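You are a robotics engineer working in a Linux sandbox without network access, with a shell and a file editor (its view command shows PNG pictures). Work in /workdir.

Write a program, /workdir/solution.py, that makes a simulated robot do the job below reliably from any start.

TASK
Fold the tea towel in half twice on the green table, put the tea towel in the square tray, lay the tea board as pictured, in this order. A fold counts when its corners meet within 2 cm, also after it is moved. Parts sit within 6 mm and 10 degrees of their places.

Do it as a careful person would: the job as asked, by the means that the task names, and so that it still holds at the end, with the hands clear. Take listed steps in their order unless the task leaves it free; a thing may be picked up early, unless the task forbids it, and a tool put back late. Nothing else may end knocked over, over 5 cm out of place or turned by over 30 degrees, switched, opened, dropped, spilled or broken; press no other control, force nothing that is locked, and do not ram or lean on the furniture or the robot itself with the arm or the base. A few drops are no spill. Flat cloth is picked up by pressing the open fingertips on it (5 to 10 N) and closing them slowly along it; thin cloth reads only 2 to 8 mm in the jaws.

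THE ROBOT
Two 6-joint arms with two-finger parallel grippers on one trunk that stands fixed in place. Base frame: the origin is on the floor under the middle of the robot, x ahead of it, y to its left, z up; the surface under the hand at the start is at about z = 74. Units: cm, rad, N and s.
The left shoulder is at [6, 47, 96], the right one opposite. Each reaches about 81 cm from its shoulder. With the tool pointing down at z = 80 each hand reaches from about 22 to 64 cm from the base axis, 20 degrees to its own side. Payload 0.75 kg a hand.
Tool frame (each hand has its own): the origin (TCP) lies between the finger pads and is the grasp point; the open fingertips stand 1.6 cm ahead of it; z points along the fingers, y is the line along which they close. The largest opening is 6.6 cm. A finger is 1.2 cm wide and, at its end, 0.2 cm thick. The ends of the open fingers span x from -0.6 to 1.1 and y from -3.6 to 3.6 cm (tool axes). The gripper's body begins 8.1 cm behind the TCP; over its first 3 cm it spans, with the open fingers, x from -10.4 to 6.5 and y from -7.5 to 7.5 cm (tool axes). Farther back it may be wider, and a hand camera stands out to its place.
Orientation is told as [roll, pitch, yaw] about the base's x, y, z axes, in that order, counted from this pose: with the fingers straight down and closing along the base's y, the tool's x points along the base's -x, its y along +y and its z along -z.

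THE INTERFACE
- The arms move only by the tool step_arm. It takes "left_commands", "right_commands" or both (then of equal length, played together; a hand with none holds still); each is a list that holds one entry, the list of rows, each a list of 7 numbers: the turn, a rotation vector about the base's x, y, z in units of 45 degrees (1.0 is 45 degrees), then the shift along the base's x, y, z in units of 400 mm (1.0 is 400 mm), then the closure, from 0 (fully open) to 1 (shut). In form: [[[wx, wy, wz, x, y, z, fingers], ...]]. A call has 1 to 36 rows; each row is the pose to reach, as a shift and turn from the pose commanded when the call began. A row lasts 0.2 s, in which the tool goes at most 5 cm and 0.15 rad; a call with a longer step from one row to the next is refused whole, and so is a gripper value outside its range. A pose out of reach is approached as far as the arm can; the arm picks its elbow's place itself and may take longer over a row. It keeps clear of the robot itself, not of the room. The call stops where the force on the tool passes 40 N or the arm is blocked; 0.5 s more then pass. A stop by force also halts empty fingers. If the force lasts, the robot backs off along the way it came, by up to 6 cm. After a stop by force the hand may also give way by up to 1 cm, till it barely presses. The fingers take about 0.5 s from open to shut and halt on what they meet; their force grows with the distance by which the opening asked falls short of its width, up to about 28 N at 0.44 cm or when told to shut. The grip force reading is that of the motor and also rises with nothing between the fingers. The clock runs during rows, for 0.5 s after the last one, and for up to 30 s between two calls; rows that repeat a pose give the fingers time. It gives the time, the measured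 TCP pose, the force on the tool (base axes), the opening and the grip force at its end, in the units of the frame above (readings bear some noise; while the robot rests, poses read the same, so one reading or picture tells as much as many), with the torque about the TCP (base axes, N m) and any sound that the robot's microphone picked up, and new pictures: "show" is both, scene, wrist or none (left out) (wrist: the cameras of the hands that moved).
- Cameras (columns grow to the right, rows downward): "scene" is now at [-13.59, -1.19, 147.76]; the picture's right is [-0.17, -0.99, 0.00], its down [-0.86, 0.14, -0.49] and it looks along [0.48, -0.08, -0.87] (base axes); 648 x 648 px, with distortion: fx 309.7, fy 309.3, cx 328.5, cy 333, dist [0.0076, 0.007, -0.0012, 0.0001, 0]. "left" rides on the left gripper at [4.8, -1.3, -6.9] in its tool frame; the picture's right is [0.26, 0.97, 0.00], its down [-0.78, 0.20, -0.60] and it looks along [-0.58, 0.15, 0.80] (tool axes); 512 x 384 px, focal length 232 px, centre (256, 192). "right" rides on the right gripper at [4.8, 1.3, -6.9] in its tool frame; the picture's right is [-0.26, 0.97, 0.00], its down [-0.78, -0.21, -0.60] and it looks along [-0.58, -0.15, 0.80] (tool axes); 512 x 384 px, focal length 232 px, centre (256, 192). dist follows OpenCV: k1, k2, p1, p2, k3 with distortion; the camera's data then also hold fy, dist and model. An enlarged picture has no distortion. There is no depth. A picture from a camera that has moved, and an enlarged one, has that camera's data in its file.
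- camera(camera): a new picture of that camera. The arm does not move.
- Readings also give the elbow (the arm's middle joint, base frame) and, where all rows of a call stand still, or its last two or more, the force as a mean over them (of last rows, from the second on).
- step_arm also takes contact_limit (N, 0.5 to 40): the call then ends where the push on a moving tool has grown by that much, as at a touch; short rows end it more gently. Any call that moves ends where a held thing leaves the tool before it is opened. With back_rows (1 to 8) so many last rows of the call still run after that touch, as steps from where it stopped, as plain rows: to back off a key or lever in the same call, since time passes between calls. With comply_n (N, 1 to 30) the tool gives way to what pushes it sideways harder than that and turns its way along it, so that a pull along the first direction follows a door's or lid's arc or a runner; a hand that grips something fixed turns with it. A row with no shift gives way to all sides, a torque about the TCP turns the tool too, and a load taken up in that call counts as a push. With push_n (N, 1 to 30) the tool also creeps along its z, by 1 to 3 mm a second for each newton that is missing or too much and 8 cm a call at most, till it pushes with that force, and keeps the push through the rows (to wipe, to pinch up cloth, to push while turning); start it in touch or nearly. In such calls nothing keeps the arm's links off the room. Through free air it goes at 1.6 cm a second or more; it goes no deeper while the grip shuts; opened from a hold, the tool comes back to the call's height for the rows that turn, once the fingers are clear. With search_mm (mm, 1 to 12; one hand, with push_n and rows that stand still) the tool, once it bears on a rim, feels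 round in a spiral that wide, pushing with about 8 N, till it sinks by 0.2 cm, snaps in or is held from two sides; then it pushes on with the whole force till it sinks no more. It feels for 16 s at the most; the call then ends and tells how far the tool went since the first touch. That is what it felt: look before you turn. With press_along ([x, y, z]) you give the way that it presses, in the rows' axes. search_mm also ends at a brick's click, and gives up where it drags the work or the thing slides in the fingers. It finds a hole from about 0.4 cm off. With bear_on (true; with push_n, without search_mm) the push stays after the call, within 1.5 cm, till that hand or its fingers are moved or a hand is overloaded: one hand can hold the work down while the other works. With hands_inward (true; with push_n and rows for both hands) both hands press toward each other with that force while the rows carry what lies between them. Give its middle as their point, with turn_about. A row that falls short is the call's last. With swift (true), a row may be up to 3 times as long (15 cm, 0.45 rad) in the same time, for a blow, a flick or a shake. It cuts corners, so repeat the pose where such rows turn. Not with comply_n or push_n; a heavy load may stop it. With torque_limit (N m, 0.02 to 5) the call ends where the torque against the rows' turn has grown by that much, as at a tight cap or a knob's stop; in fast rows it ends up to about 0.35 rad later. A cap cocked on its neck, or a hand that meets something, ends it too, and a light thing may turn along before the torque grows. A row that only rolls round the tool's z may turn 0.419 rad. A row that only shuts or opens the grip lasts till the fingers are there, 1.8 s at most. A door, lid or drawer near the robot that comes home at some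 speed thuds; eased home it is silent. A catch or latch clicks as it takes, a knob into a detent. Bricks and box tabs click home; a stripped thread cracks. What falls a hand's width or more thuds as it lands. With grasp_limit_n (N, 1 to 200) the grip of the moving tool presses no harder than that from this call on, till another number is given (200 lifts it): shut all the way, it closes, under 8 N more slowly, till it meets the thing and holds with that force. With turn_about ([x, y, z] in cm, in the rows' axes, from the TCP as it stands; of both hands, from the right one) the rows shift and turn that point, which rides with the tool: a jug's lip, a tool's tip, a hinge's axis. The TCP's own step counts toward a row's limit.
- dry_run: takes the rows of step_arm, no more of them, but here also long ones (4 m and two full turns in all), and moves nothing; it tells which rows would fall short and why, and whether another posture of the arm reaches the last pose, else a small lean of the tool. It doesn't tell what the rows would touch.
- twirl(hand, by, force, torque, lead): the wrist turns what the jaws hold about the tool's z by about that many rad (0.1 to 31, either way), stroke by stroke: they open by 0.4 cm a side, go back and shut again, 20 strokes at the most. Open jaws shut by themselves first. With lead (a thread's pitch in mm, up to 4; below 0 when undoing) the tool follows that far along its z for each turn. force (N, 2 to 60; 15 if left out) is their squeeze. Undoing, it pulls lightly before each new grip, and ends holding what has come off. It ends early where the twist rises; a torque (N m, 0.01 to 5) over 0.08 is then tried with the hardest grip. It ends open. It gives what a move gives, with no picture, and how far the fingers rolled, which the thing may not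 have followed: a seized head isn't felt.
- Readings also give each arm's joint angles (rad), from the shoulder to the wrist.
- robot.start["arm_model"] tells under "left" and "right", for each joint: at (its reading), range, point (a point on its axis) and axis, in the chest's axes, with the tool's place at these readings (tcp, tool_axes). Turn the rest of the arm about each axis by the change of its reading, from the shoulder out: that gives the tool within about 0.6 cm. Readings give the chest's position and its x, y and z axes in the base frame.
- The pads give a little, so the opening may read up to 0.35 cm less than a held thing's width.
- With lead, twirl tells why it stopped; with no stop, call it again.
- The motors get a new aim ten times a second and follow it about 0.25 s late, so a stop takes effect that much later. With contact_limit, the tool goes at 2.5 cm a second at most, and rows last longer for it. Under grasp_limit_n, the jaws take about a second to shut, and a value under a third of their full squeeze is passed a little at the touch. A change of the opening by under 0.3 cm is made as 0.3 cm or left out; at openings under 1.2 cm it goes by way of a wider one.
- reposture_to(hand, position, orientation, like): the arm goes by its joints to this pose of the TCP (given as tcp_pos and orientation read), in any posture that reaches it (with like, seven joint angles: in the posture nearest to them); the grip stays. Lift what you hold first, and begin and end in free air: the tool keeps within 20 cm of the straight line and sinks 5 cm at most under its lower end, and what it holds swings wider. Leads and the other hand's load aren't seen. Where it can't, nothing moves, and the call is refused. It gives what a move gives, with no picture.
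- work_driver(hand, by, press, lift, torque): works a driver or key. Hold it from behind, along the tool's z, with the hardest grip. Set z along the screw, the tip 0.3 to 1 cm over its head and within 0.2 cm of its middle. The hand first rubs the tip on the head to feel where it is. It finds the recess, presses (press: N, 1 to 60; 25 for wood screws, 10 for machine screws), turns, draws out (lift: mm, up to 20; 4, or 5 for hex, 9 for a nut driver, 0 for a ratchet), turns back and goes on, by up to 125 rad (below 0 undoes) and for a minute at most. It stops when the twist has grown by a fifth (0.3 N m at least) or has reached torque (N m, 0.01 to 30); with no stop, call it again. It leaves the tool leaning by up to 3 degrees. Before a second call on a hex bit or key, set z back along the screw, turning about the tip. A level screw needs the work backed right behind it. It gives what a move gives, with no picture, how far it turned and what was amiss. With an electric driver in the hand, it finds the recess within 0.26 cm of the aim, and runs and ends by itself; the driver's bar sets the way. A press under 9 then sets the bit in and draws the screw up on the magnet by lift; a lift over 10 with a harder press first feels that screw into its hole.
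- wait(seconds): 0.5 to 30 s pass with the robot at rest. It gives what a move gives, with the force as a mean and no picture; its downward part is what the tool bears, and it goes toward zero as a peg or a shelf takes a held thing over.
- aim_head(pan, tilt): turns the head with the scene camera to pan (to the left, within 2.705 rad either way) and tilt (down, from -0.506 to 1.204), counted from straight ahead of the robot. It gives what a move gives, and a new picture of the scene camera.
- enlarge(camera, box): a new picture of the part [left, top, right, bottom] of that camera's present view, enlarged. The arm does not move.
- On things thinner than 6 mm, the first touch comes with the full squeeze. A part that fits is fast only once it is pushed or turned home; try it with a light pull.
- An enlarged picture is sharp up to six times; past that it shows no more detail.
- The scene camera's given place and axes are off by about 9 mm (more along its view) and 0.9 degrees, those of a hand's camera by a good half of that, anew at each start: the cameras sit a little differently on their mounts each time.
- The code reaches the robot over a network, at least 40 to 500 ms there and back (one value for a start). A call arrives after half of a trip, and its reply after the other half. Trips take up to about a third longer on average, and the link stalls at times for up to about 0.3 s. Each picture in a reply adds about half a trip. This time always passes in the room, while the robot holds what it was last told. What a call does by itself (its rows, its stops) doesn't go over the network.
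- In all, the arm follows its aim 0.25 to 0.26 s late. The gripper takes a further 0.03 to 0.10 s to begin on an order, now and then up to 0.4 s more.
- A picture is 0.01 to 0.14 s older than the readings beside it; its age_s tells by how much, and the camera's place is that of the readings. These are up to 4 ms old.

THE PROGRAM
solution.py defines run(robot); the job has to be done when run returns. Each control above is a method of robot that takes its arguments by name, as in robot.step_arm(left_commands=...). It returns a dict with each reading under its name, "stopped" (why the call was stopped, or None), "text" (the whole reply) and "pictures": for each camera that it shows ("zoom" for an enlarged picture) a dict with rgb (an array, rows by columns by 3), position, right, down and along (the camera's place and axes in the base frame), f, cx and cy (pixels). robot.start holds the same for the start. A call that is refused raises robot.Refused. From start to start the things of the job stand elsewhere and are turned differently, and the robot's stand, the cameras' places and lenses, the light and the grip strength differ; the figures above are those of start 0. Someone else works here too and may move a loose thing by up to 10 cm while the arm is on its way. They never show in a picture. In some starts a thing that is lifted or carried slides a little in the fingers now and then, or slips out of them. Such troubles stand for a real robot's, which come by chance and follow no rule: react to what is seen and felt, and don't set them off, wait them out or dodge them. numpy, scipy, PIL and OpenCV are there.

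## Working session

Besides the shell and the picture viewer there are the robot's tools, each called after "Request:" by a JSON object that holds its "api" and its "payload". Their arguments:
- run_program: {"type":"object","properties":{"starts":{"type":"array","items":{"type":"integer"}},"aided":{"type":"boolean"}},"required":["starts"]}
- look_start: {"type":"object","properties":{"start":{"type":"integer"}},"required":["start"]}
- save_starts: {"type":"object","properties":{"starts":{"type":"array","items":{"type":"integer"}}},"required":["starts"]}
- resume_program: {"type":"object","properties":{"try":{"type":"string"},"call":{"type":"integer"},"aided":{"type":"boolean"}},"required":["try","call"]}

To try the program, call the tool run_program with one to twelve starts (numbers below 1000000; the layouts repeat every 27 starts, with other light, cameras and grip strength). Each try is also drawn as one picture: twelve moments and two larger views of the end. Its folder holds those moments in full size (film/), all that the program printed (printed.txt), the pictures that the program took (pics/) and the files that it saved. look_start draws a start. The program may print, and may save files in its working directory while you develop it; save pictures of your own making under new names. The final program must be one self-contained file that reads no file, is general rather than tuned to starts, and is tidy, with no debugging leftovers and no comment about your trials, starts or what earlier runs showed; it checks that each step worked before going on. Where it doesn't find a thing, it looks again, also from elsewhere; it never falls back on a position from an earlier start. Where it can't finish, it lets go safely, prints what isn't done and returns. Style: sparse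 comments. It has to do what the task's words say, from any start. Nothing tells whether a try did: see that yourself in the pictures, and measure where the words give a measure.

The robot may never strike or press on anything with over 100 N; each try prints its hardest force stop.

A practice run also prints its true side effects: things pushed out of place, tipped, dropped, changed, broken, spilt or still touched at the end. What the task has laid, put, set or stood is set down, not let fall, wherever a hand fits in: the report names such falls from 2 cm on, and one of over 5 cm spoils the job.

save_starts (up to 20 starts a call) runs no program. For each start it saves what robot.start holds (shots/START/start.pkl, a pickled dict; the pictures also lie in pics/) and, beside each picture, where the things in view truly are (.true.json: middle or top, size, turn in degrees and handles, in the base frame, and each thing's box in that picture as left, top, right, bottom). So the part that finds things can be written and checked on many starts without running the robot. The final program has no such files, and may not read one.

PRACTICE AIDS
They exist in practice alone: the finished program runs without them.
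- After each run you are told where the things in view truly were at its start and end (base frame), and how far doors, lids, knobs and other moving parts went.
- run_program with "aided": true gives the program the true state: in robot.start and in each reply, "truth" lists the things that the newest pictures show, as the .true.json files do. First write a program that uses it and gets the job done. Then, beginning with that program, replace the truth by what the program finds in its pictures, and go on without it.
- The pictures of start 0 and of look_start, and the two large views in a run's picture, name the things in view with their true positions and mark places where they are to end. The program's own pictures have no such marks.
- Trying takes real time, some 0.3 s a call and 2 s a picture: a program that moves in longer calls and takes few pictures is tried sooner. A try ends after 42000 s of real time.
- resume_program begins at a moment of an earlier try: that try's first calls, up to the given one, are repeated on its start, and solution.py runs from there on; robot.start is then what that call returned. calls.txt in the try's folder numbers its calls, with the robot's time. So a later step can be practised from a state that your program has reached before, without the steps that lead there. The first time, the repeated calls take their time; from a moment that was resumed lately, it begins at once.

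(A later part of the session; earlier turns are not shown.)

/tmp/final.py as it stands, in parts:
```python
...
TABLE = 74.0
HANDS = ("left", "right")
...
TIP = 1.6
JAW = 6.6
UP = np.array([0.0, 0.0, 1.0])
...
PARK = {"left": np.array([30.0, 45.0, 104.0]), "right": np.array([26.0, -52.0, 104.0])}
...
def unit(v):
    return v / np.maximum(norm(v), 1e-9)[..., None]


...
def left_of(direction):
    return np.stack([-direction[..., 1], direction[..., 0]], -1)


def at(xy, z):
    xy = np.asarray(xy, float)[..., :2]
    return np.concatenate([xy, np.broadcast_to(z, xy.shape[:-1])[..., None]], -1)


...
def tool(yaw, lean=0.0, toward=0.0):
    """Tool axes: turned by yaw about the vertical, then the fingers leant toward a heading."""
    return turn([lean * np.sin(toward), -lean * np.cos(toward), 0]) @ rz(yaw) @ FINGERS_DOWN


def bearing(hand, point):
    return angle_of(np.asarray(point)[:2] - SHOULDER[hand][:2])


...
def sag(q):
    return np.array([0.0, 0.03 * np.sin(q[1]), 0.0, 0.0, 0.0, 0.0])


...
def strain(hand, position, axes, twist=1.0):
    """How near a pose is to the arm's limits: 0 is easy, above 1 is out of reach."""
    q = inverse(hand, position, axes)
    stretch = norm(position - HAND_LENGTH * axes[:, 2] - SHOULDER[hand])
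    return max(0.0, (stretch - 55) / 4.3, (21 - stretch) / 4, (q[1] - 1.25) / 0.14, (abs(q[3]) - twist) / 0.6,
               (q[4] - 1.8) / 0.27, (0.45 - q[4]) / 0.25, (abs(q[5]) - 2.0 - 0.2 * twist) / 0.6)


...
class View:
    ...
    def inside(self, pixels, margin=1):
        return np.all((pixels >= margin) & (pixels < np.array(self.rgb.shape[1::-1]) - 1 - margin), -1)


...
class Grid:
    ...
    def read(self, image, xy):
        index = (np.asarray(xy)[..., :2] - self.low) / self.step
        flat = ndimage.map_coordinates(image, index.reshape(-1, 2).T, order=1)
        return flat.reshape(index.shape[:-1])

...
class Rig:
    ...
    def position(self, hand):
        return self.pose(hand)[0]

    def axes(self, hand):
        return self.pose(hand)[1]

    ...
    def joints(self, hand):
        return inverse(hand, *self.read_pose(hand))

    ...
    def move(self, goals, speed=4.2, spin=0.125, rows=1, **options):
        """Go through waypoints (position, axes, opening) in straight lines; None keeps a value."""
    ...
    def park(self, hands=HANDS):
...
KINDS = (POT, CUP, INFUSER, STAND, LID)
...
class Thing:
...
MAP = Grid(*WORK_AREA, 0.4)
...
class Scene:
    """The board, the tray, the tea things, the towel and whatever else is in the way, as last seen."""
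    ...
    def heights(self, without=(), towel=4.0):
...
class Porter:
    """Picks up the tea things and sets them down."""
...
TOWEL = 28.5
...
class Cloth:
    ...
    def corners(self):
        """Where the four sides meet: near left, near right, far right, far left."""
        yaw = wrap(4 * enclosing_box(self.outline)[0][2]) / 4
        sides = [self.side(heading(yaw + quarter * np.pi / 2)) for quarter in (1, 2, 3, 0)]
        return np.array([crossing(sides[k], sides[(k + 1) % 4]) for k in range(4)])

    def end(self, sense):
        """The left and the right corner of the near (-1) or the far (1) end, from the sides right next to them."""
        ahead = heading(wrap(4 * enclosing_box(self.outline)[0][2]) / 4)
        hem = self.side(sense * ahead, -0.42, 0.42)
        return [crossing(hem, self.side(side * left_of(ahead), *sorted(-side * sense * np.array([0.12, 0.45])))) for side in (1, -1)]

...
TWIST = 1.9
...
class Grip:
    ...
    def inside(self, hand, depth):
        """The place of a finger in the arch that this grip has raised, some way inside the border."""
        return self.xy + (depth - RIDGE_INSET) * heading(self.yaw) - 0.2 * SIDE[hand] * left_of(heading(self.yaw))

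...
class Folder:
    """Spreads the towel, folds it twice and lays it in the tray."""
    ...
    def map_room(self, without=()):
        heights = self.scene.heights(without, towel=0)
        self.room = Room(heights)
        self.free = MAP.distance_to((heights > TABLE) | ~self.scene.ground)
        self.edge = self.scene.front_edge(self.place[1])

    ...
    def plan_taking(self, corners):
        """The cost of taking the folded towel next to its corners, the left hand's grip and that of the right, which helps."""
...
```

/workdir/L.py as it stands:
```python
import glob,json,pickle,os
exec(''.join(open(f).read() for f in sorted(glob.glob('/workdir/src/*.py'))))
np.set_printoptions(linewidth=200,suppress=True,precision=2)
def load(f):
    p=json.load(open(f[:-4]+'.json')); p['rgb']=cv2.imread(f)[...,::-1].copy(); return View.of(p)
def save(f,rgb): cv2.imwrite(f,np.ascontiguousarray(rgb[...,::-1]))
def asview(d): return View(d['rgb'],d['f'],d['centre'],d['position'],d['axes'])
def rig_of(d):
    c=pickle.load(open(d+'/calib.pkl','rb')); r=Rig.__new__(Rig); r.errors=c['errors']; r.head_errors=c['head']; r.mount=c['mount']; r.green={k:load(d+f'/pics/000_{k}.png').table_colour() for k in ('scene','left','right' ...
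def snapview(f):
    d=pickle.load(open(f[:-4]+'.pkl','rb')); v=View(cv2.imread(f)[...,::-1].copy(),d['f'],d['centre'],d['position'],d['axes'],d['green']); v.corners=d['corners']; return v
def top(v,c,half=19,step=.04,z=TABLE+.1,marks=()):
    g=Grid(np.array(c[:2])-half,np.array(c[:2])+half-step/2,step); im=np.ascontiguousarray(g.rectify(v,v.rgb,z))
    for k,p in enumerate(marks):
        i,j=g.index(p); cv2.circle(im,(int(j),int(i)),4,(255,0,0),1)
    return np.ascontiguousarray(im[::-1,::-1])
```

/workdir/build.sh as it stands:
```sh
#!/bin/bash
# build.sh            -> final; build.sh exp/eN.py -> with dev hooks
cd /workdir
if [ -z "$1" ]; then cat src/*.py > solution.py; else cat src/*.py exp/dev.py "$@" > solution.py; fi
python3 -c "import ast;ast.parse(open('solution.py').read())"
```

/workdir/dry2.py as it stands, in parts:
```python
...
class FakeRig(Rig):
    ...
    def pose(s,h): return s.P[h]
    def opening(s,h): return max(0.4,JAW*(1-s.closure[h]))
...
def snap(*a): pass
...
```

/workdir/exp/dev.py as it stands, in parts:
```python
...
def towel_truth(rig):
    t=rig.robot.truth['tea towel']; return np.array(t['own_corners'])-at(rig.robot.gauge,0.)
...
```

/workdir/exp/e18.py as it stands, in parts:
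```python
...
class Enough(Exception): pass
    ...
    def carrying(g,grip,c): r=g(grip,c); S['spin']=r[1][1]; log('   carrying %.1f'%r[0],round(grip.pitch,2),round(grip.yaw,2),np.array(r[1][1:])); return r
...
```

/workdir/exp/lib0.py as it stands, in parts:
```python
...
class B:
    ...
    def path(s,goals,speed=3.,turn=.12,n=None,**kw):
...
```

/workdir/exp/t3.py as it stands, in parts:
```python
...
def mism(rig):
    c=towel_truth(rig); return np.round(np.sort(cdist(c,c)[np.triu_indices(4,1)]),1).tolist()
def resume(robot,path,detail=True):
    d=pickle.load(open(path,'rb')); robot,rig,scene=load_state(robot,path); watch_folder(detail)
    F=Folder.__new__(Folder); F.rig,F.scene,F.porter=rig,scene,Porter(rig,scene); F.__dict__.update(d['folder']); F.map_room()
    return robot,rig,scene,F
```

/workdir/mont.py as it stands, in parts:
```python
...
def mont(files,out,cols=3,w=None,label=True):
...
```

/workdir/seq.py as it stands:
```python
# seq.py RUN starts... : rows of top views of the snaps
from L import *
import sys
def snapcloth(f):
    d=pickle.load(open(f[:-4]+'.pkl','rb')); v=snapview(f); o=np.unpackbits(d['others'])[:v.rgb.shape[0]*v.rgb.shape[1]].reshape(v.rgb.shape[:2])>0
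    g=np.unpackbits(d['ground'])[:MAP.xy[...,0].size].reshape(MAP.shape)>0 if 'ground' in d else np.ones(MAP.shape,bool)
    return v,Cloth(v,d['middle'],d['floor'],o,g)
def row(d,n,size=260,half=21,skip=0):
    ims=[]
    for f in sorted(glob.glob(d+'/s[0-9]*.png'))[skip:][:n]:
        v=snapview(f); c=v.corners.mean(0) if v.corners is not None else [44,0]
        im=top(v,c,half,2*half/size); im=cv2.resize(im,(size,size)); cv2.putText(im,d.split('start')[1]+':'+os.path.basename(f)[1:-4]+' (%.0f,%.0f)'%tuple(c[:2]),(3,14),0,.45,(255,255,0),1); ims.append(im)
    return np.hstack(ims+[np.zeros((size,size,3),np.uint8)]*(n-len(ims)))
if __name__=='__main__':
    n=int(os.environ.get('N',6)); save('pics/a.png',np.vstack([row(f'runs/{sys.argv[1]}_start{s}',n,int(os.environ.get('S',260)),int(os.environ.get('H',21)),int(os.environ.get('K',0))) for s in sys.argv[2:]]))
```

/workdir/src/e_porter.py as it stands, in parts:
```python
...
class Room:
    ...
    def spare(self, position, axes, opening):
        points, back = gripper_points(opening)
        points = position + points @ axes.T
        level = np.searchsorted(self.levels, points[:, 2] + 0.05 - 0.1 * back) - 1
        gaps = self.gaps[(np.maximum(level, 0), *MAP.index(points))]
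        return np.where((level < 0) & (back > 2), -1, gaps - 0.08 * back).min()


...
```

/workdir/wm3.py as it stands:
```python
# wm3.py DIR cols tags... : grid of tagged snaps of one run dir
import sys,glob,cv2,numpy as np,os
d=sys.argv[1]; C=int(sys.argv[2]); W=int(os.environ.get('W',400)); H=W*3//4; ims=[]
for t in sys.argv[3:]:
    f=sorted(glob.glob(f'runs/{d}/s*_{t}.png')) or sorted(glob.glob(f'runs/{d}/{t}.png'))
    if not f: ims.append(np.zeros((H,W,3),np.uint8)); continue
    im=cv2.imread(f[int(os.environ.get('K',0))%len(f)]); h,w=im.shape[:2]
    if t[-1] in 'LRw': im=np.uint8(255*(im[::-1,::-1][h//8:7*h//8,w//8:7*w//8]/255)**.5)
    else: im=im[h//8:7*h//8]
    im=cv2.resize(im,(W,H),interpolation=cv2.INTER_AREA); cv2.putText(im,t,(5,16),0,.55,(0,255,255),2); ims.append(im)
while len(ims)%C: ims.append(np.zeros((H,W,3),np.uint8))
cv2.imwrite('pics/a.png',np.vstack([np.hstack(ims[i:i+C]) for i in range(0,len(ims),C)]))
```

```bash
cd /workdir && cat > exp/w1.py <<'EOF'
def run(robot):
    a=open('/workdir/var.txt').read().split(); s,st,var=a[0],a[1],a[2]
    robot,rig,scene,F=resume(robot,f'/workdir/runs/080_start{s}/st{st}.pkl',False); rig.closure['left']=1.; h='left'
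    rig.aim[h]=rig.joints(h)-sag(rig.joints(h))
    def sh(tag,wrist=True):
        p=rig.position(h)+TIP*rig.axes(h)[:,2]; snap(rig,scene.tray[:2],tag,15); c=towel_truth(rig)
        print(tag,'tip',np.round(p-[0,0,TABLE],1),'jaw',rig.opening(h),'corners',np.round(c.mean(0)-[0,0,TABLE],1),np.round(c[:,2]-TABLE,1),'mis',mism(rig)[-1],'mid-tray',np.round(np.array(robot.truth['tea towel']['centre'][:2])-robot.gauge-scene.tray[:2],1))
        if wrist: snap(rig,p[:2],tag+'L',6.5,p[2]+1.0,h)
    sh('a'); p,ax=rig.pose(h); back=at(-unit(ax[:2,2]),0.); up=ax[:,1]*np.sign(ax[2,1]); print('pitch',np.arccos(-ax[2,2]),'up',up)
    exec(open(f'/workdir/exp/v{var}.py').read(),globals(),dict(locals()))
    sh('z',False)
EOF
cat > exp/v0.py <<'EOF'
rig.move({h:[(rig.position(h)+0.4*UP,None,1.4)]},rows=2); sh('b')
rig.move({h:[(rig.position(h)+2*(back+.7*UP),None,None)]},rows=3); sh('c')
rig.move({h:[(rig.position(h)+2*(back+.7*UP),None,None)]},rows=3); sh('d')
rig.move({h:[(rig.position(h)+3*UP-3*ax[:,2],None,None)]},rows=2); sh('e')
rig.park()
EOF
echo "99 267 0" > var.txt; ./build.sh exp/t3.py exp/e18.py exp/w1.py; python3 -c "
import json;t=json.load(open('/workdir/shots/0/pics/000_scene.true.json'));t=t if isinstance(t,list) else t.get('things',t);print([x for x in t if 'towel' in x['name']][0].keys());print([x for x in t if 'tray' in x['name'] or 'basket' in x['name']])"
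```

```text
dict_keys(['name', 'centre', 'corners', 'top_z', 'own_corners', 'lies_open', 'box'])
[{'name': 'basket', 'top': [58.9, 24.0, 74.5], 'size': [20.5, 20.5], 'yaw': -91.0}, {'name': 'square tray', 'centre': [58.9, 24.0, 75.5], 'size': [21.5, 21.5, 3.0], 'yaw': -91.0, 'tilt': 0, 'foot_top_z': [74.0, 77.0], 'box': [176, 230, 253, 294]}]
```

Request:
{"api": "resume_program", "payload": {"try": "080_start99", "call": 293, "aided": true}}

```text
start 99: the program ran to its end; ended at 533 s after 16 calls; force stops 0; side effects: none; picture: runs/081_start99/film.png
truly, at the start (base frame, cm): tea towel middle [51.6, -11.9, 75.8], its own corners [[45.7, -4.6, 74.1], [46.5, -14.3, 74.1], [60.8, -20.5, 74.1], [60.4, -1.5, 74.1]], 34% lying open; green table top [58.8, 15.0, 74.0], turned 90.0 degrees; basket top [57.6, 12.7, 74.5], turned -12.0 degrees; bamboo tea board middle [41.9, -42.1, 75.1], turned -96.0 degrees; cup stand middle [65.3, 30.9, 74.6], turned -177.0 degrees; celadon cup middle [42.7, 30.9, 76.0], turned 112.0 degrees; cup stand middle [31.2, 27.1, 74.6], turned 148.0 degrees; celadon cup middle [40.7, 22.6, 76.0], turned -88.0 degrees; cup stand middle [37.8, -2.5, 74.6], turned -138.0 degrees; celadon cup middle [32.9, 12.2, 76.0], turned 33.0 degrees; small clay pot middle [71.8, -43.8, 76.8], turned 179.0 degrees; steel infuser middle [47.1, -21.9, 75.8], turned 56.0 degrees; clay lid middle [56.7, -25.6, 75.5], turned -26.0 degrees; square tray middle [57.6, 12.7, 75.5], turned -12.0 degrees
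truly, at the end (base frame, cm): tea towel middle [56.6, 21.3, 76.4], its own corners [[61.2, 27.8, 74.9], [60.1, 21.9, 76.9], [59.1, 29.1, 74.1], [60.0, 27.7, 74.2]], 22% lying open; green table top [58.8, 15.0, 74.0], turned 90.0 degrees; basket top [57.6, 12.7, 74.5], turned -12.0 degrees; bamboo tea board middle [41.9, -42.1, 75.1], turned -96.0 degrees; cup stand middle [65.3, 30.9, 74.6], turned -177.0 degrees; celadon cup middle [42.7, 30.9, 76.0], turned 112.0 degrees; cup stand middle [31.2, 27.1, 74.6], turned 148.0 degrees; celadon cup middle [40.7, 22.6, 76.0], turned -88.0 degrees; cup stand middle [51.2, 31.0, 74.6], turned -117.0 degrees; celadon cup middle [58.1, 34.7, 76.0], turned 35.0 degrees; small clay pot middle [71.8, -43.8, 76.8], turned 179.0 degrees; steel infuser middle [61.8, -40.1, 75.8], turned 16.0 degrees; clay lid middle [61.6, -47.6, 75.5], turned -46.0 degrees; thumb nut middle [30.8, 43.0, 74.5], turned -90.0 degrees; cell clamp middle [32.8, 49.2, 74.4], turned -90.0 degrees; thumb nut middle [35.8, 43.0, 74.5], turned -90.0 degrees
a tip [59.2 16.8  1.7] jaw 0.44 corners [64.2 19.   3.7] [4.2 2.7 4.3 3.5] mis 2.7 mid-tray [0.  0.5]
pitch 0.5895513089535858 up [-0.1  -0.83  0.55]
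b tip [58.6 17.2  1. ] jaw 1.44 corners [63.7 19.8  2.2] [2.6 1.7 2.5 2.1] mis 2.3 mid-tray [-0.3  0.4]
c tip [58.7 19.3  2. ] jaw 1.44 corners [63.9 21.6  3.2] [3.4 2.8 3.5 2.9] mis 1.9 mid-tray [-0.3  2.5]
d tip [58.7 21.3  3.4] jaw 1.44 corners [63.7 23.6  4.4] [4.8 3.9 4.5 4.3] mis 2.2 mid-tray [-0.3  4.7]
e tip [58.6 22.8  8.8] jaw 1.44 corners [62.3 26.1  8. ] [9.3 5.3 8.9 8.3] mis 5.9 mid-tray [-0.2  7.5]
z tip [30.4 45.1 28.2] jaw 6.6 corners [59.8 26.3  1. ] [0.9 2.9 0.1 0.2] mis 7.8 mid-tray [-1.8  8.3]
```

```bash
cd /workdir; W=440 python3 wm3.py 081_start99 4 a b d e aL bL dL eL
```

```text
(no output)
```

View /workdir/pics/a.png

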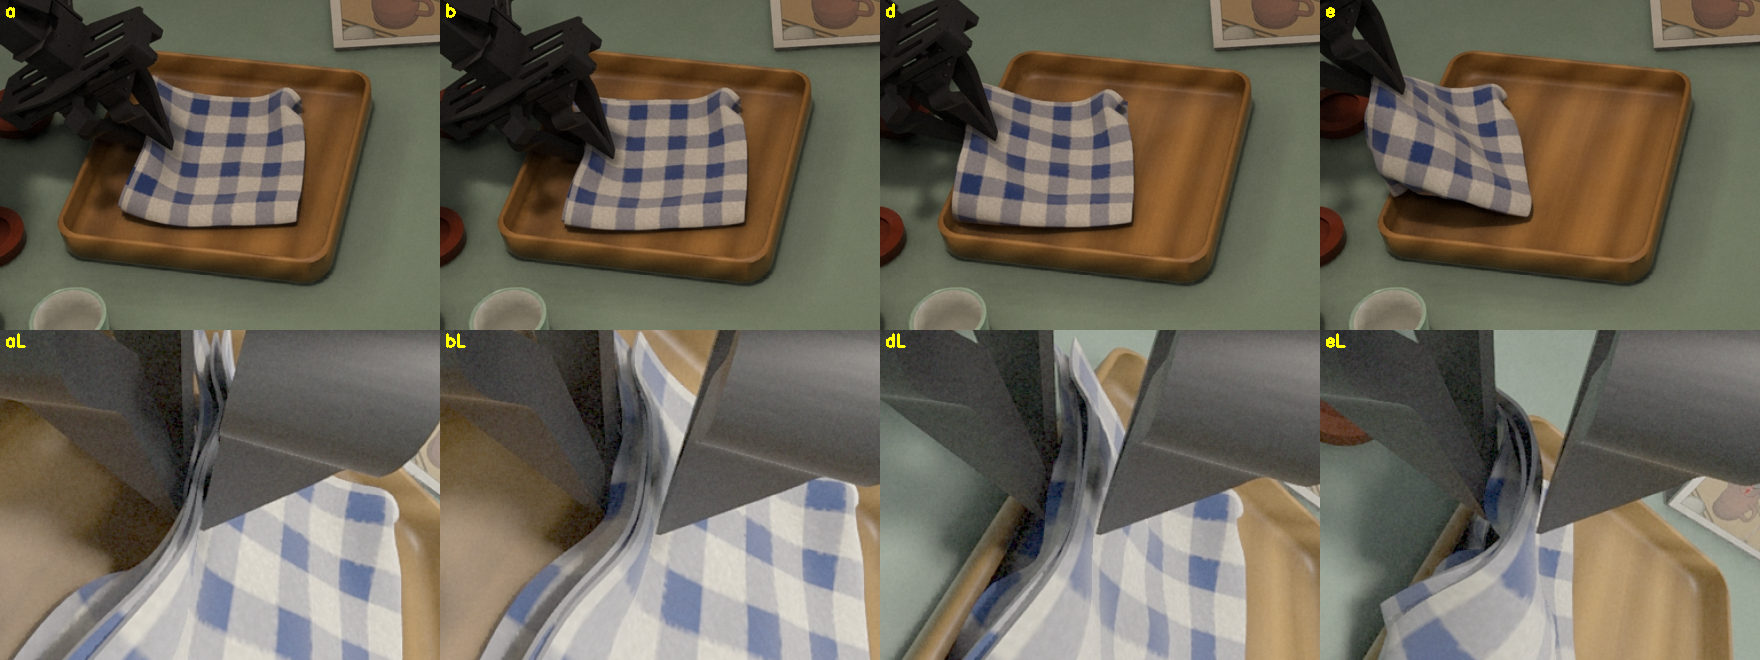

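```bash
cd /workdir && cat > exp/v1.py <<'EOF'
w=3.8
q=p+w/2*up+(-0.8)*UP
rig.move({h:[(q,ax,w)]},rows=4); sh('b')
rig.move({h:[(q+2*(back+.15*UP),ax,None)]},rows=2); sh('c')
rig.move({h:[(q+4*back+1.8*UP,ax,None)]},rows=2); sh('d')
rig.move({h:[(rig.position(h)+3*UP-3*ax[:,2],None,None)]},rows=2); sh('e')
rig.park()
EOF
echo "99 267 1" > var.txt
```

```text
(no output)
```

Request:
{"api": "resume_program", "payload": {"try": "080_start99", "call": 293, "aided": true}}

```text
start 99: the program ran to its end; ended at 532 s after 16 calls; force stops 0; side effects: none; picture: runs/082_start99/film.png
truly, at the start (base frame, cm): tea towel middle [51.6, -11.9, 75.8], its own corners [[45.7, -4.6, 74.1], [46.5, -14.3, 74.1], [60.8, -20.5, 74.1], [60.4, -1.5, 74.1]], 34% lying open; green table top [58.8, 15.0, 74.0], turned 90.0 degrees; basket top [57.6, 12.7, 74.5], turned -12.0 degrees; bamboo tea board middle [41.9, -42.1, 75.1], turned -96.0 degrees; cup stand middle [65.3, 30.9, 74.6], turned -177.0 degrees; celadon cup middle [42.7, 30.9, 76.0], turned 112.0 degrees; cup stand middle [31.2, 27.1, 74.6], turned 148.0 degrees; celadon cup middle [40.7, 22.6, 76.0], turned -88.0 degrees; cup stand middle [37.8, -2.5, 74.6], turned -138.0 degrees; celadon cup middle [32.9, 12.2, 76.0], turned 33.0 degrees; small clay pot middle [71.8, -43.8, 76.8], turned 179.0 degrees; steel infuser middle [47.1, -21.9, 75.8], turned 56.0 degrees; clay lid middle [56.7, -25.6, 75.5], turned -26.0 degrees; square tray middle [57.6, 12.7, 75.5], turned -12.0 degrees
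truly, at the end (base frame, cm): tea towel middle [58.0, 14.0, 75.0], its own corners [[64.7, 20.4, 75.1], [63.1, 21.0, 74.6], [64.1, 21.4, 74.7], [65.1, 20.1, 74.8]], 26% lying open; green table top [58.8, 15.0, 74.0], turned 90.0 degrees; basket top [57.4, 13.2, 74.5], turned -11.0 degrees; bamboo tea board middle [41.9, -42.1, 75.1], turned -96.0 degrees; cup stand middle [65.3, 30.9, 74.6], turned -177.0 degrees; celadon cup middle [42.7, 30.9, 76.0], turned 112.0 degrees; cup stand middle [31.2, 27.1, 74.6], turned 148.0 degrees; celadon cup middle [40.7, 22.6, 76.0], turned -88.0 degrees; cup stand middle [51.2, 31.0, 74.6], turned -117.0 degrees; celadon cup middle [58.1, 34.7, 76.0], turned 35.0 degrees; small clay pot middle [71.8, -43.8, 76.8], turned 179.0 degrees; steel infuser middle [61.8, -40.1, 75.8], turned 16.0 degrees; clay lid middle [61.6, -47.6, 75.5], turned -46.0 degrees; thumb nut middle [30.8, 43.0, 74.5], turned -90.0 degrees; thumb nut middle [35.8, 43.0, 74.5], turned -90.0 degrees; cell clamp middle [32.8, 49.2, 74.4], turned -90.0 degrees
a tip [59.2 16.8  1.7] jaw 0.44 corners [64.2 19.   3.7] [4.2 2.7 4.3 3.5] mis 2.7 mid-tray [0.  0.5]
pitch 0.5895513089535858 up [-0.1  -0.83  0.55]
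b tip [59.1 15.7  1.6] jaw 3.77 corners [64.2 19.3  2.4] [2.9 2.  2.6 2.1] mis 2.2 mid-tray [-0.1  0.3]
c tip [58.6 16.9  1.6] jaw 3.78 corners [63.9 20.3  1.6] [1.9 1.4 1.6 1.4] mis 2.2 mid-tray [-0.4  0.9]
d tip [58.9 19.5  3.4] jaw 3.8 corners [63.9 20.4  0.8] [1.1 0.6 0.7 0.8] mis 2.2 mid-tray [-0.4  1. ]
e tip [58.9 21.4  8.8] jaw 3.8 corners [63.9 20.4  0.8] [1.1 0.6 0.7 0.8] mis 2.2 mid-tray [-0.4  1. ]
z tip [30.4 44.7 28.2] jaw 6.6 corners [63.9 20.4  0.8] [1.1 0.6 0.7 0.8] mis 2.2 mid-tray [-0.4  1. ]
```

```bash
cd /workdir; W=440 python3 wm3.py 082_start99 4 b c d z bL cL dL eL
```

```text
(no output)
```

View /workdir/pics/a.png

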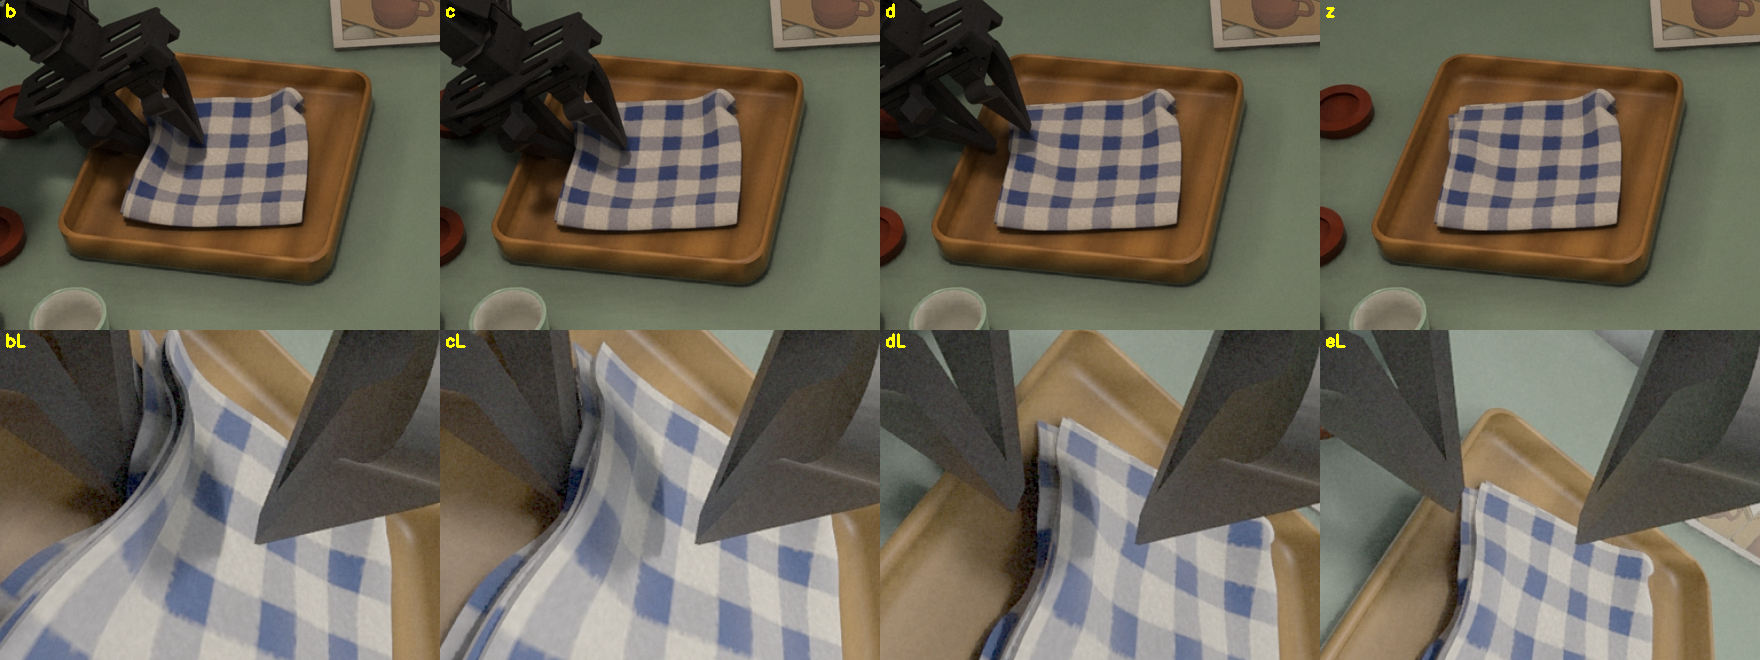

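```bash
cd /workdir && sed -n '/^class Room/,/^def /p' src/e_porter.py | head -60; grep -n "def gripper_points" -A28 src/*.py | cut -d- -f3- | head -40; cat > dry.py <<'EOF'
# dry runs of Folder steps on saved states with a teleporting rig
from L import *
import time,sys
from seq import snapcloth
class FakeRig(Rig):
    def __init__(s):
        s.closure={h:0. for h in HANDS}; s.P={h:(PARK[h],tool(bearing(h,PARK[h]))) for h in HANDS}; s.worst=0; s.rows=0
    def pose(s,h): return s.P[h]
    def opening(s,h): return max(0.4,JAW*(1-s.closure[h]))
    def play(s,tracks,**o):
        for h,r in tracks.items():
            s.P[h]=r[-1][:2]; s.closure[h]=r[-1][2]; s.worst=max(s.worst,*(strain(h,p,a) for p,a,_ in r))
        s.rows+=len(r)
def folder(path):
    d=pickle.load(open(path,'rb')); scene=Scene.__new__(Scene); scene.__dict__.update(d['scene']); rig=scene.rig=FakeRig()
    scene.loose,scene.laid=[[Thing(KINDS[k],f,y,p) for k,f,y,p in d[n]] for n in('loose','laid')]
    F=Folder.__new__(Folder); F.rig,F.scene,F.porter=rig,scene,Porter(rig,scene); F.__dict__.update(d['folder']); F.map_room()
    f=os.path.dirname(path)+'/s%03d.png'%(d['n']-1); v,cl=snapcloth(f); F.prepare=lambda *a:cl
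    return F,cl,v
def states(run,s): return sorted(glob.glob(f'runs/{run}_start{s}/st*.pkl'),key=lambda p:int(p.split('/st')[-1][:-4]))
EOF
cat > d18.py <<'EOF'
from dry import *
from mont import mont
ims=[]
for s in (81,84,100,107,106,99,101,82):
    F,cl,v=folder(states('080',s)[-2]); left,right=cl.end(1); corners=np.array([*cl.corners[:2],right,left]); c,grip,hp=F.plan_taking(corners)
    across=unit(corners[2]-corners[3]); middle=corners[3]+TOWEL/4*across-6.7*left_of(across); print(s,'tray',F.scene.tray)
    for without in (0,1):
        F.map_room(F.scene.loose if without else ()); o=''
        for spin in np.arange(-0.6,1.8,0.24):
            lift,lay=F.carrying(grip,grip.inside('left',2.4),middle,spin,0,18); st=lift+lay
            o+=' %.2f:%.1f/%.1f'%(spin,max(strain('left',*x['left'],TWIST) for x in st),min(F.room.spare(*x['left'],1.4) for x in st))
        print('  ',o)
    F.map_room(); h=F.scene.heights(towel=0); im=np.zeros(MAP.shape+(3,),np.uint8); im[F.scene.ground]=(170,210,170); im[h>TABLE]=np.stack([np.clip(200-(h-TABLE)*12,0,255)]*3,-1)[h>TABLE]
    im=np.ascontiguousarray(im[::-1,::-1]); cv2.putText(im,str(s),(4,16),0,.5,(255,255,255),1); ims.append(im)
mont(ims,'pics/a.png',4,450)
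EOF
python3 d18.py
```

```text
class Room:
    """Tells how far the gripper stays from a map of heights."""

    def __init__(self, heights):
        self.levels = TABLE + np.r_[np.arange(0, 10, 0.25), 20]
        self.gaps = np.stack([MAP.distance_to(heights > level + 0.01) for level in self.levels]) - MAP.step / 2

    def spare(self, position, axes, opening):
        points, back = gripper_points(opening)
        points = position + points @ axes.T
        level = np.searchsorted(self.levels, points[:, 2] + 0.05 - 0.1 * back) - 1
        gaps = self.gaps[(np.maximum(level, 0), *MAP.index(points))]
        return np.where((level < 0) & (back > 2), -1, gaps - 0.08 * back).min()


def grasp_pose(thing, lean, yaw):
src/e_porter.py:11:def gripper_points(opening):
    """Points on the gripper's hull in tool axes, each with how far it lies behind the fingertips."""
    points = [[x, side * (opening / 2 + y), TIP - back] for back in (0, 0.7, 1.4, 2.2, 3.5, 5, 6.5, 8) for side in (1, -1)
              for x in (-0.6 - 0.1 * back, 0, 0.6 + 0.22 * back) for y in (0, 0.3 + 0.33 * back)]
    points += [[x, y, -6.4] for x in (3.0, 6.5) for y in (-2.5, 0, 2.5)]
    points += [[x, y, z] for x in (-3.5, 0, 3.5) for y in (-7.5, -5.2, 5.2, 7.5) for z in (-8.1, -12)]
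    points += [[x, y, z] for z, back in ((-8.1, -10.4), (-10.7, -10.4), (-13.3, -12.3), (-16, -12.3))
               for x in np.linspace(back, 6.5, 8) for y in (-3.3, 0, 3.3)]
    points += [[x, y, z] for x in (-5, 0, 5) for y in (-4, 0, 4) for z in (-19, -22.5)]
    return np.array(points), np.minimum(TIP - np.array(points)[:, 2], 9)


class Room:
    """Tells how far the gripper stays from a map of heights."""

    def __init__(self, heights):
        self.levels = TABLE + np.r_[np.arange(0, 10, 0.25), 20]
        self.gaps = np.stack([MAP.distance_to(heights > level + 0.01) for level in self.levels]) - MAP.step / 2

    def spare(self, position, axes, opening):
        points, back = gripper_points(opening)
        points = position + points @ axes.T
        level = np.searchsorted(self.levels, points[:, 2] + 0.05 - 0.1 * back) - 1
        gaps = self.gaps[(np.maximum(level, 0), *MAP.index(points))]
        return np.where((level < 0) & (back > 2), -1, gaps - 0.08 * back).min()


def grasp_pose(thing, lean, yaw):
    hold, axes = thing.kind.hold(lean), tool(yaw, lean, yaw)
81 tray [59.29 23.89  1.55]
    -0.60:2.6/-0.9 -0.36:1.4/-0.9 -0.12:0.4/-0.9 0.12:0.4/-0.9 0.36:0.4/1.5 0.60:0.4/1.9 0.84:0.7/-0.4 1.08:1.7/1.9 1.32:1.0/1.1 1.56:0.8/1.1
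    -0.60:2.6/-0.9 -0.36:1.4/-0.9 -0.12:0.4/-0.9 0.12:0.4/-0.9 0.36:0.4/1.5 0.60:0.4/1.9 0.84:0.7/-0.4 1.08:1.7/1.9 1.32:1.0/1.1 1.56:0.8/1.1
84 tray [68.02 31.69  1.87]
    -0.60:4.0/-0.9 -0.36:3.3/-0.9 -0.12:2.6/-0.9 0.12:2.6/-0.9 0.36:0.5/-0.9 0.60:0.5/-0.9 0.84:0.4/-0.4 1.08:0.6/1.9 1.32:1.2/2.0 1.56:0.6/0.5
    -0.60:4.0/-0.9 -0.36:3.3/-0.9 -0.12:2.6/-0.9 0.12:2.6/-0.9 0.36:0.5/-0.9 0.60:0.5/-0.9 0.84:0.4/-0.4 1.08:0.6/2.6 1.32:1.2/2.0 1.56:0.6/1.5
100 tray [58.17 22.32  1.27]
    -0.60:2.6/-0.9 -0.36:0.8/-0.9 -0.12:0.5/-0.1 0.12:0.5/0.3 0.36:0.5/2.4 0.60:0.5/2.4 0.84:1.0/-0.9 1.08:1.6/1.1 1.32:0.8/-0.5 1.56:1.0/0.9
    -0.60:2.6/-0.9 -0.36:0.8/-0.9 -0.12:0.5/-0.1 0.12:0.5/0.3 0.36:0.5/2.4 0.60:0.5/2.4 0.84:1.0/1.2 1.08:1.6/1.1 1.32:0.8/0.8 1.56:1.0/1.1
107 tray [61.59 34.83  1.54]
    -0.60:2.7/-0.9 -0.36:2.6/-0.9 -0.12:1.4/-0.9 0.12:0.4/-0.9 0.36:0.4/-0.9 0.60:0.4/0.3 0.84:0.4/2.7 1.08:0.5/2.3 1.32:1.3/-0.5 1.56:1.2/-0.9
    -0.60:2.7/-0.9 -0.36:2.6/-0.9 -0.12:1.4/-0.9 0.12:0.4/-0.9 0.36:0.4/-0.9 0.60:0.4/0.3 0.84:0.4/2.7 1.08:0.5/2.3 1.32:1.3/1.5 1.56:1.2/1.1
106 tray [55.74 23.37  1.4 ]
    -0.60:2.2/0.3 -0.36:0.4/-0.1 -0.12:0.4/0.7 0.12:0.4/1.0 0.36:0.4/1.6 0.60:0.4/2.0 0.84:0.9/1.8 1.08:1.7/1.1 1.32:1.1/0.7 1.56:1.0/0.7
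    -0.60:2.2/0.3 -0.36:0.4/-0.1 -0.12:0.4/0.7 0.12:0.4/1.0 0.36:0.4/1.6 0.60:0.4/2.0 0.84:0.9/1.8 1.08:1.7/1.1 1.32:1.1/0.7 1.56:1.0/0.7
99 tray [58.02 12.67  1.36]
    -0.60:2.6/1.6 -0.36:2.6/1.2 -0.12:0.8/0.7 0.12:0.5/1.1 0.36:0.5/1.5 0.60:0.5/2.6 0.84:0.8/2.3 1.08:1.3/1.5 1.32:0.6/1.1 1.56:0.8/0.8
    -0.60:2.6/1.6 -0.36:2.6/1.2 -0.12:0.8/0.7 0.12:0.5/1.1 0.36:0.5/1.5 0.60:0.5/2.6 0.84:0.8/2.3 1.08:1.3/1.5 1.32:0.6/1.1 1.56:0.8/0.8
101 tray [63.85 20.97  1.57]
    -0.60:2.5/2.3 -0.36:2.6/1.5 -0.12:0.6/1.1 0.12:0.5/1.5 0.36:0.5/1.9 0.60:0.5/2.7 0.84:1.3/2.7 1.08:0.7/1.9 1.32:1.0/1.5 1.56:1.8/1.1
    -0.60:2.5/2.3 -0.36:2.6/1.5 -0.12:0.6/1.1 0.12:0.5/1.5 0.36:0.5/1.9 0.60:0.5/2.7 0.84:1.3/2.7 1.08:0.7/1.9 1.32:1.0/1.5 1.56:1.8/1.1
82 tray [56.14 16.27  1.58]
    -0.60:2.6/2.7 -0.36:1.2/1.5 -0.12:0.5/1.1 0.12:0.5/1.1 0.36:0.4/1.1 0.60:0.4/1.9 0.84:0.9/0.8 1.08:1.5/2.1 1.32:0.7/0.7 1.56:0.9/1.1
    -0.60:2.6/2.7 -0.36:1.2/1.5 -0.12:0.5/1.1 0.12:0.5/1.1 0.36:0.4/1.1 0.60:0.4/1.9 0.84:0.9/2.7 1.08:1.5/2.3 1.32:0.7/1.5 1.56:0.9/1.1
```

View /workdir/pics/a.png

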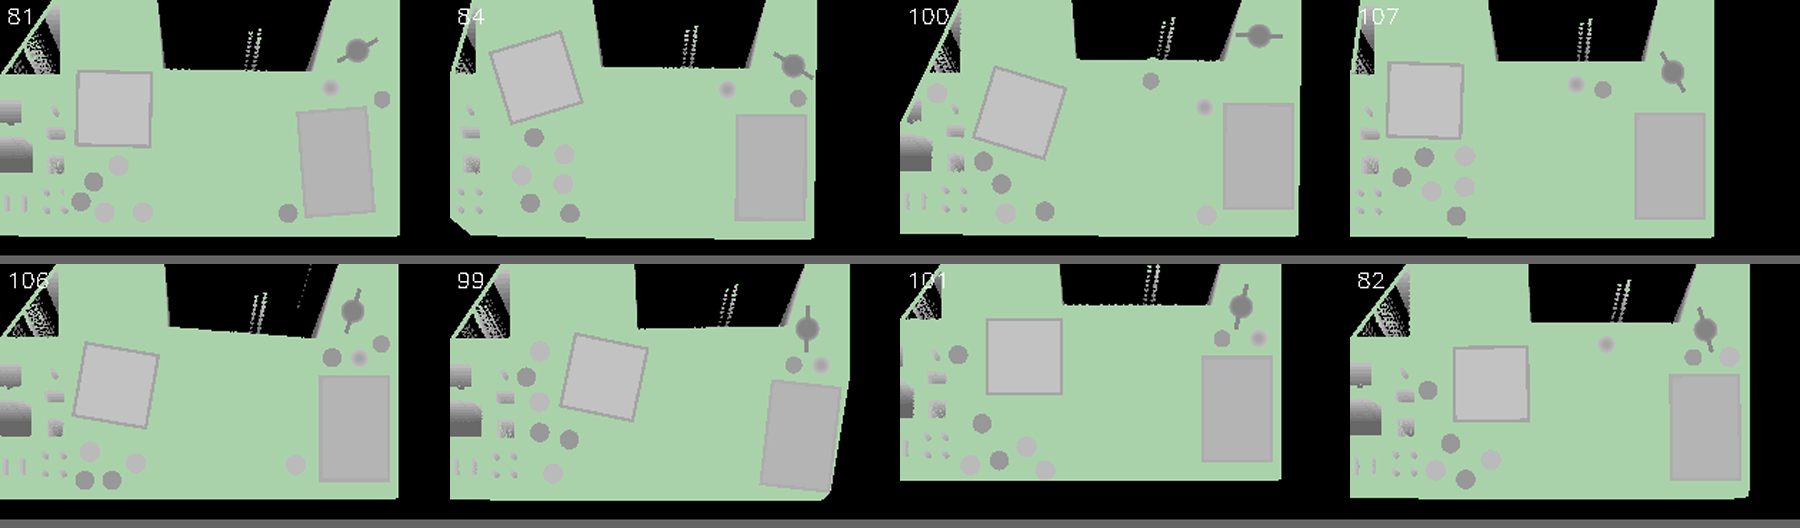

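```bash
cd /workdir && for f in runs/080_*/log.txt; do grep -h -A1 "@ stage" $f | grep -v "^--" | paste - - | sed -E 's/A\([^[]*\[/[/; s/corners \[\[.*\]\]//; s/ A\(.*//' | awk -v f=$(basename $(dirname $f)) '{print f, $0}' | cut -c1-130; done | sort -k13 | sed -E 's/ +/ /g' | awk '{print}' | grep -E "fold1|stage [230] [0-9.]+$"; grep -h FINAL runs/080_start*/log.txt | grep "pot" | cut -c1-100; grep -c . runs/080_start*/log.txt | head -0; grep -h " pull " runs/080_start*/log.txt | cut -c1-120
```

```text
080_start99 @ stage 1 [-0.3 14.3 0.1 14.8] 1.0 1.4 ev 0.76 	>>> fold1 stage 1 0.5 T-A [ 0.3 -0.1] U-B [0.4 0.2]
080_start100 @ stage 1 [-0.4 14.4 0.3 14.7] 0.4 0.6 ev 0.70 	>>> fold1 stage 1 0.7 T-A [0.2 0.5] U-B [0.2 0.4]
080_start101 @ stage 1 [-0.1 14.1 -0. 14.3] 0.8 0.5 ev 0.71 	>>> fold1 stage 1 3.0 T-A [-2. 2.3] U-B [-0.5 1.3]
080_start100 @ stage 2 [0.2 0. 1.2 0.1] 0.9 1.2 ev 0.50 	>>> fold2 stage 2 1.6
080_start84 @ stage 0 [-0.2 1.2 -0.7 -0.5] 1.6 1.4 ev -0.38 	>>> tray stage 0 1.2
080_start100 @ stage 3 [-0.3 0.2 -0.3 -0.4] 1.2 1.3 ev 0.16 	>>> tray stage 3 2.3
080_start81 @ stage 0 [ 0.9 1.1 -0.4 0.3] 1.9 3.0 ev -0.02 	>>> tray stage 0 3.5
080_start107 @ stage 0 [ 0.3 0. -0.5 -0.4] 0.9 1.3 ev -0.03 	>>> tray stage 0 2.0
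080_start107 @ stage 2 [ 0.3 -1.7 0. 0.6] 0.4 0.6 ev 0.05 	>>> fold2 stage 2 1.4
080_start86 @ stage 2 [ 0.4 0.4 0.8 -0.7] 0.6 0.8 ev 0.06 	>>> fold2 stage 2 1.6
080_start84 @ stage 2 [ 0.3 -1.8 0.8 -0.3] 0.3 0.4 ev 0.13 	>>> fold2 stage 2 1.3
080_start101 @ stage 2 [ 0.5 0.8 1.5 -1.4] 0.7 0.8 ev 0.19 	>>> fold2 stage 2 3.8
080_start99 @ stage 0 [ 1.3 1.2 -1.5 -0.7] 1.7 1.9 ev 0.20 	>>> tray stage 0 7.4
080_start101 @ stage 0 [-0.2 0.9 -2. 2. ] 1.5 2.3 ev 0.21 	>>> tray stage 0 2.9
080_start99 @ stage 2 [ 0.7 0.2 0.7 -0.4] 0.8 0.8 ev 0.30 	>>> fold2 stage 2 1.3
080_start86 @ stage 3 [ 0.3 -0.1 -0. -0.3] 0.3 0.5 ev 0.31 	>>> tray stage 3 1.4
080_start106 @ stage 3 [ 1.4 -0.3 1. -0.5] 0.7 0.9 ev 0.33 	>>> tray stage 3 1.4
080_start82 @ stage 3 [ 0.6 0.3 0.3 -0.4] 0.5 0.8 ev 0.38 	>>> tray stage 3 0.7
080_start105 @ stage 1 [ 0.1 14.5 0.2 15.3] 1.0 1.0 ev 0.40 	>>> fold1 stage 1 2.6 T-A [1.1 1.2] U-B [1.1 2.4]
080_start81 @ stage 2 [ 0.3 -0. 0.6 0.1] 0.6 0.9 ev 0.43 	>>> fold2 stage 2 1.3
080_start106 @ stage 2 [ 0.4 -0.2 0.7 -0.4] 0.3 0.5 ev 0.47 	>>> fold2 stage 2 1.6
080_start86 @ stage 2 [ 0.2 -0.1 0.8 0.1] 0.6 0.7 ev 0.52 	>>> tray stage 2 1.4
080_start82 @ stage 2 [ 0.3 -0.2 -0.1 0.3] 0.3 0.5 ev 0.61 	>>> tray stage 2 1.0
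080_start99 @ stage 2 [ 0.7 -0. 0.5 0.1] 0.7 0.8 ev 0.62 	>>> tray stage 2 1.4
080_start107 @ stage 1 [ 0.1 13.9 0.2 14.5] 0.4 0.5 ev 0.74 	>>> fold1 stage 1 0.8 T-A [-0.4 0.7] U-B [-0.2 0.4]
080_start86 @ stage 1 [-0. 13.9 0.1 15. ] 0.6 0.9 ev 0.75 	>>> fold1 stage 1 1.1 T-A [0.7 0.9] U-B [ 0.2 -0.1]
080_start82 @ stage 1 [ 0. 14.3 0.1 14.6] 0.4 0.6 ev 0.76 	>>> fold1 stage 1 0.5 T-A [0.2 0.4] U-B [0.1 0.2]
080_start81 @ stage 1 [ 0.1 14.2 0.1 14.8] 0.6 0.6 ev 0.76 	>>> fold1 stage 1 0.8 T-A [-0.3 0.7] U-B [-0.2 0.4]
080_start106 @ stage 1 [ 0.1 14.4 -0.2 14.5] 0.4 0.6 ev 0.77 	>>> fold1 stage 1 0.6 T-A [-0.1 0.6] U-B [-0.4 0.2]
080_start84 @ stage 1 [ 0.1 14.3 0.2 14.7] 0.7 0.6 ev 0.78 	>>> fold1 stage 1 0.7 T-A [-0.1 0.7] U-B [0.1 0.6]
080_start82 @ stage 2 [ 0.4 0. -0.2 -0. ] 0.3 0.5 ev 0.43 	>>> fold2 stage 2 1.0
FINAL small clay pot [ 0.1 -0.2] off 0.22 [75.5, 81.6] tilt 3 yaw 1.0
FINAL small clay pot [ 0.3 -0.1] off 0.32 [75.5, 81.6] tilt 3 yaw 1.0
FINAL small clay pot [ 0.3  -0.08] off 0.31 [75.6, 81.2] tilt 0 yaw -3.0
FINAL small clay pot [0.14 0.2 ] off 0.25 [75.6, 81.2] tilt 0 yaw 1.0
FINAL small clay pot [0.05 0.  ] off 0.05 [75.6, 81.2] tilt 0 yaw -2.0
FINAL small clay pot [ 0.2 -0.1] off 0.22 [75.6, 81.2] tilt 0 yaw 1.0
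FINAL small clay pot [ 0.16 -0.08] off 0.18 [75.6, 81.2] tilt 0 yaw 1.0
FINAL small clay pot [0.05 0.  ] off 0.05 [75.6, 81.2] tilt 0 yaw 0.0
FINAL small clay pot [0.3 0. ] off 0.30 [75.6, 81.2] tilt 0 yaw -2.0
FINAL small clay pot [ 0.5  -0.08] off 0.50 [75.6, 81.2] tilt 0 yaw -1.0
FINAL small clay pot [ 0.3 -0.1] off 0.32 [75.6, 81.2] tilt 0 yaw -2.0
FINAL small clay pot [ 0.03 -0.03] off 0.04 [75.6, 81.2] tilt 0 yaw 4.0
#518-528 t=977.9 rt=3692 pull pot[ 79.72 -44.8   74.  ]y4.71p1.00 -> True
#534-534 t=985.9 rt=3712 pull pot[ 67.2 -44.8  74. ]y4.63p1.00 -> False
#519-521 t=1009.5 rt=3770 pull pot[ 77.88 -39.76  74.  ]y6.04p0.97 -> False
#539-549 t=1062.8 rt=3907 pull pot[ 77.88 -39.76  74.  ]y6.04p0.97 -> True
#555-555 t=1069.2 rt=3927 pull pot[ 71.04 -45.2   74.  ]y6.07p0.99 -> False
#563-563 t=1082.2 rt=3955 pull pot[ 71.04 -45.2   74.  ]y6.07p0.96 -> False
#445-455 t=834.6 rt=2673 pull pot[ 79.44 -51.52  74.  ]y3.51p1.00 -> True
#461-461 t=840.9 rt=2690 pull pot[ 67.24 -51.4   74.  ]y3.39p1.00 -> False
#442-452 t=694.2 rt=2481 pull pot[ 73.96 -56.32  74.  ]y3.86p1.00 -> True
#458-458 t=702.2 rt=2505 pull pot[ 66.52 -52.88  74.  ]y3.86p1.00 -> False
#459-469 t=746.5 rt=2794 pull pot[ 76.56 -43.04  74.  ]y2.84p0.99 -> True
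#475-475 t=751.4 rt=2809 pull pot[ 66.52 -36.96  74.  ]y2.78p0.96 -> False
#475-475 t=875.4 rt=3310 pull pot[ 69.56 -34.6   74.  ]y3.67p1.00 -> False
#508-508 t=942.2 rt=3440 pull pot[ 50.52 -13.2   74.  ]y4.66p1.00 -> False
#514-524 t=916.3 rt=3515 pull pot[ 75.6  -44.28  74.  ]y5.22p1.00 -> True
#530-530 t=923.5 rt=3532 pull pot[ 68.2  -46.68  74.  ]y5.22p0.99 -> False
#538-538 t=935.1 rt=3556 pull pot[ 68.2  -46.68  74.  ]y5.22p0.99 -> False
#546-546 t=946.8 rt=3581 pull pot[ 68.2  -46.68  74.  ]y5.22p0.99 -> False
#554-554 t=958.4 rt=3604 pull pot[ 68.2  -46.68  74.  ]y5.22p0.99 -> False
#496-496 t=812.5 rt=3168 pull pot[ 71.36 -43.8   74.  ]y0.28p1.00 -> False
#532-534 t=979.8 rt=3431 pull pot[ 71.36 -40.36  74.  ]y0.99p1.00 -> False
#542-544 t=996.4 rt=3462 pull pot[ 71.36 -40.36  74.  ]y0.99p1.00 -> False
#552-554 t=1013.1 rt=3493 pull pot[ 71.36 -40.36  74.  ]y0.99p1.00 -> False
#562-564 t=1029.2 rt=3525 pull pot[ 71.36 -40.36  74.  ]y0.99p1.00 -> False
#572-574 t=1045.6 rt=3556 pull pot[ 71.36 -40.36  74.  ]y0.99p1.00 -> False
#582-584 t=1061.6 rt=3585 pull pot[ 71.36 -40.36  74.  ]y0.99p1.00 -> False
#592-594 t=1077.6 rt=3614 pull pot[ 71.36 -40.36  74.  ]y0.99p1.00 -> False
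#602-604 t=1094.2 rt=3647 pull pot[ 71.36 -40.36  74.  ]y0.99p1.00 -> False
#612-614 t=1110.7 rt=3679 pull pot[ 71.36 -40.36  74.  ]y0.99p1.00 -> False
#638-638 t=1156.3 rt=3778 pull pot[ 48.4  -14.72  74.  ]y1.08p0.99 -> False
#501-511 t=779.9 rt=3130 pull pot[ 72.12 -45.48  74.  ]y1.94p1.00 -> True
#517-517 t=786.6 rt=3146 pull pot[ 66.96 -47.32  74.  ]y1.97p0.99 -> False
#526-536 t=839.0 rt=2961 pull pot[ 73.76 -36.08  74.  ]y1.57p1.00 -> True
#542-542 t=846.6 rt=2987 pull pot[ 66.08 -37.44  74.  ]y1.50p1.00 -> False
#517-519 t=889.0 rt=3282 pull pot[ 71.6  -44.24  74.  ]y3.11p0.99 -> False
```

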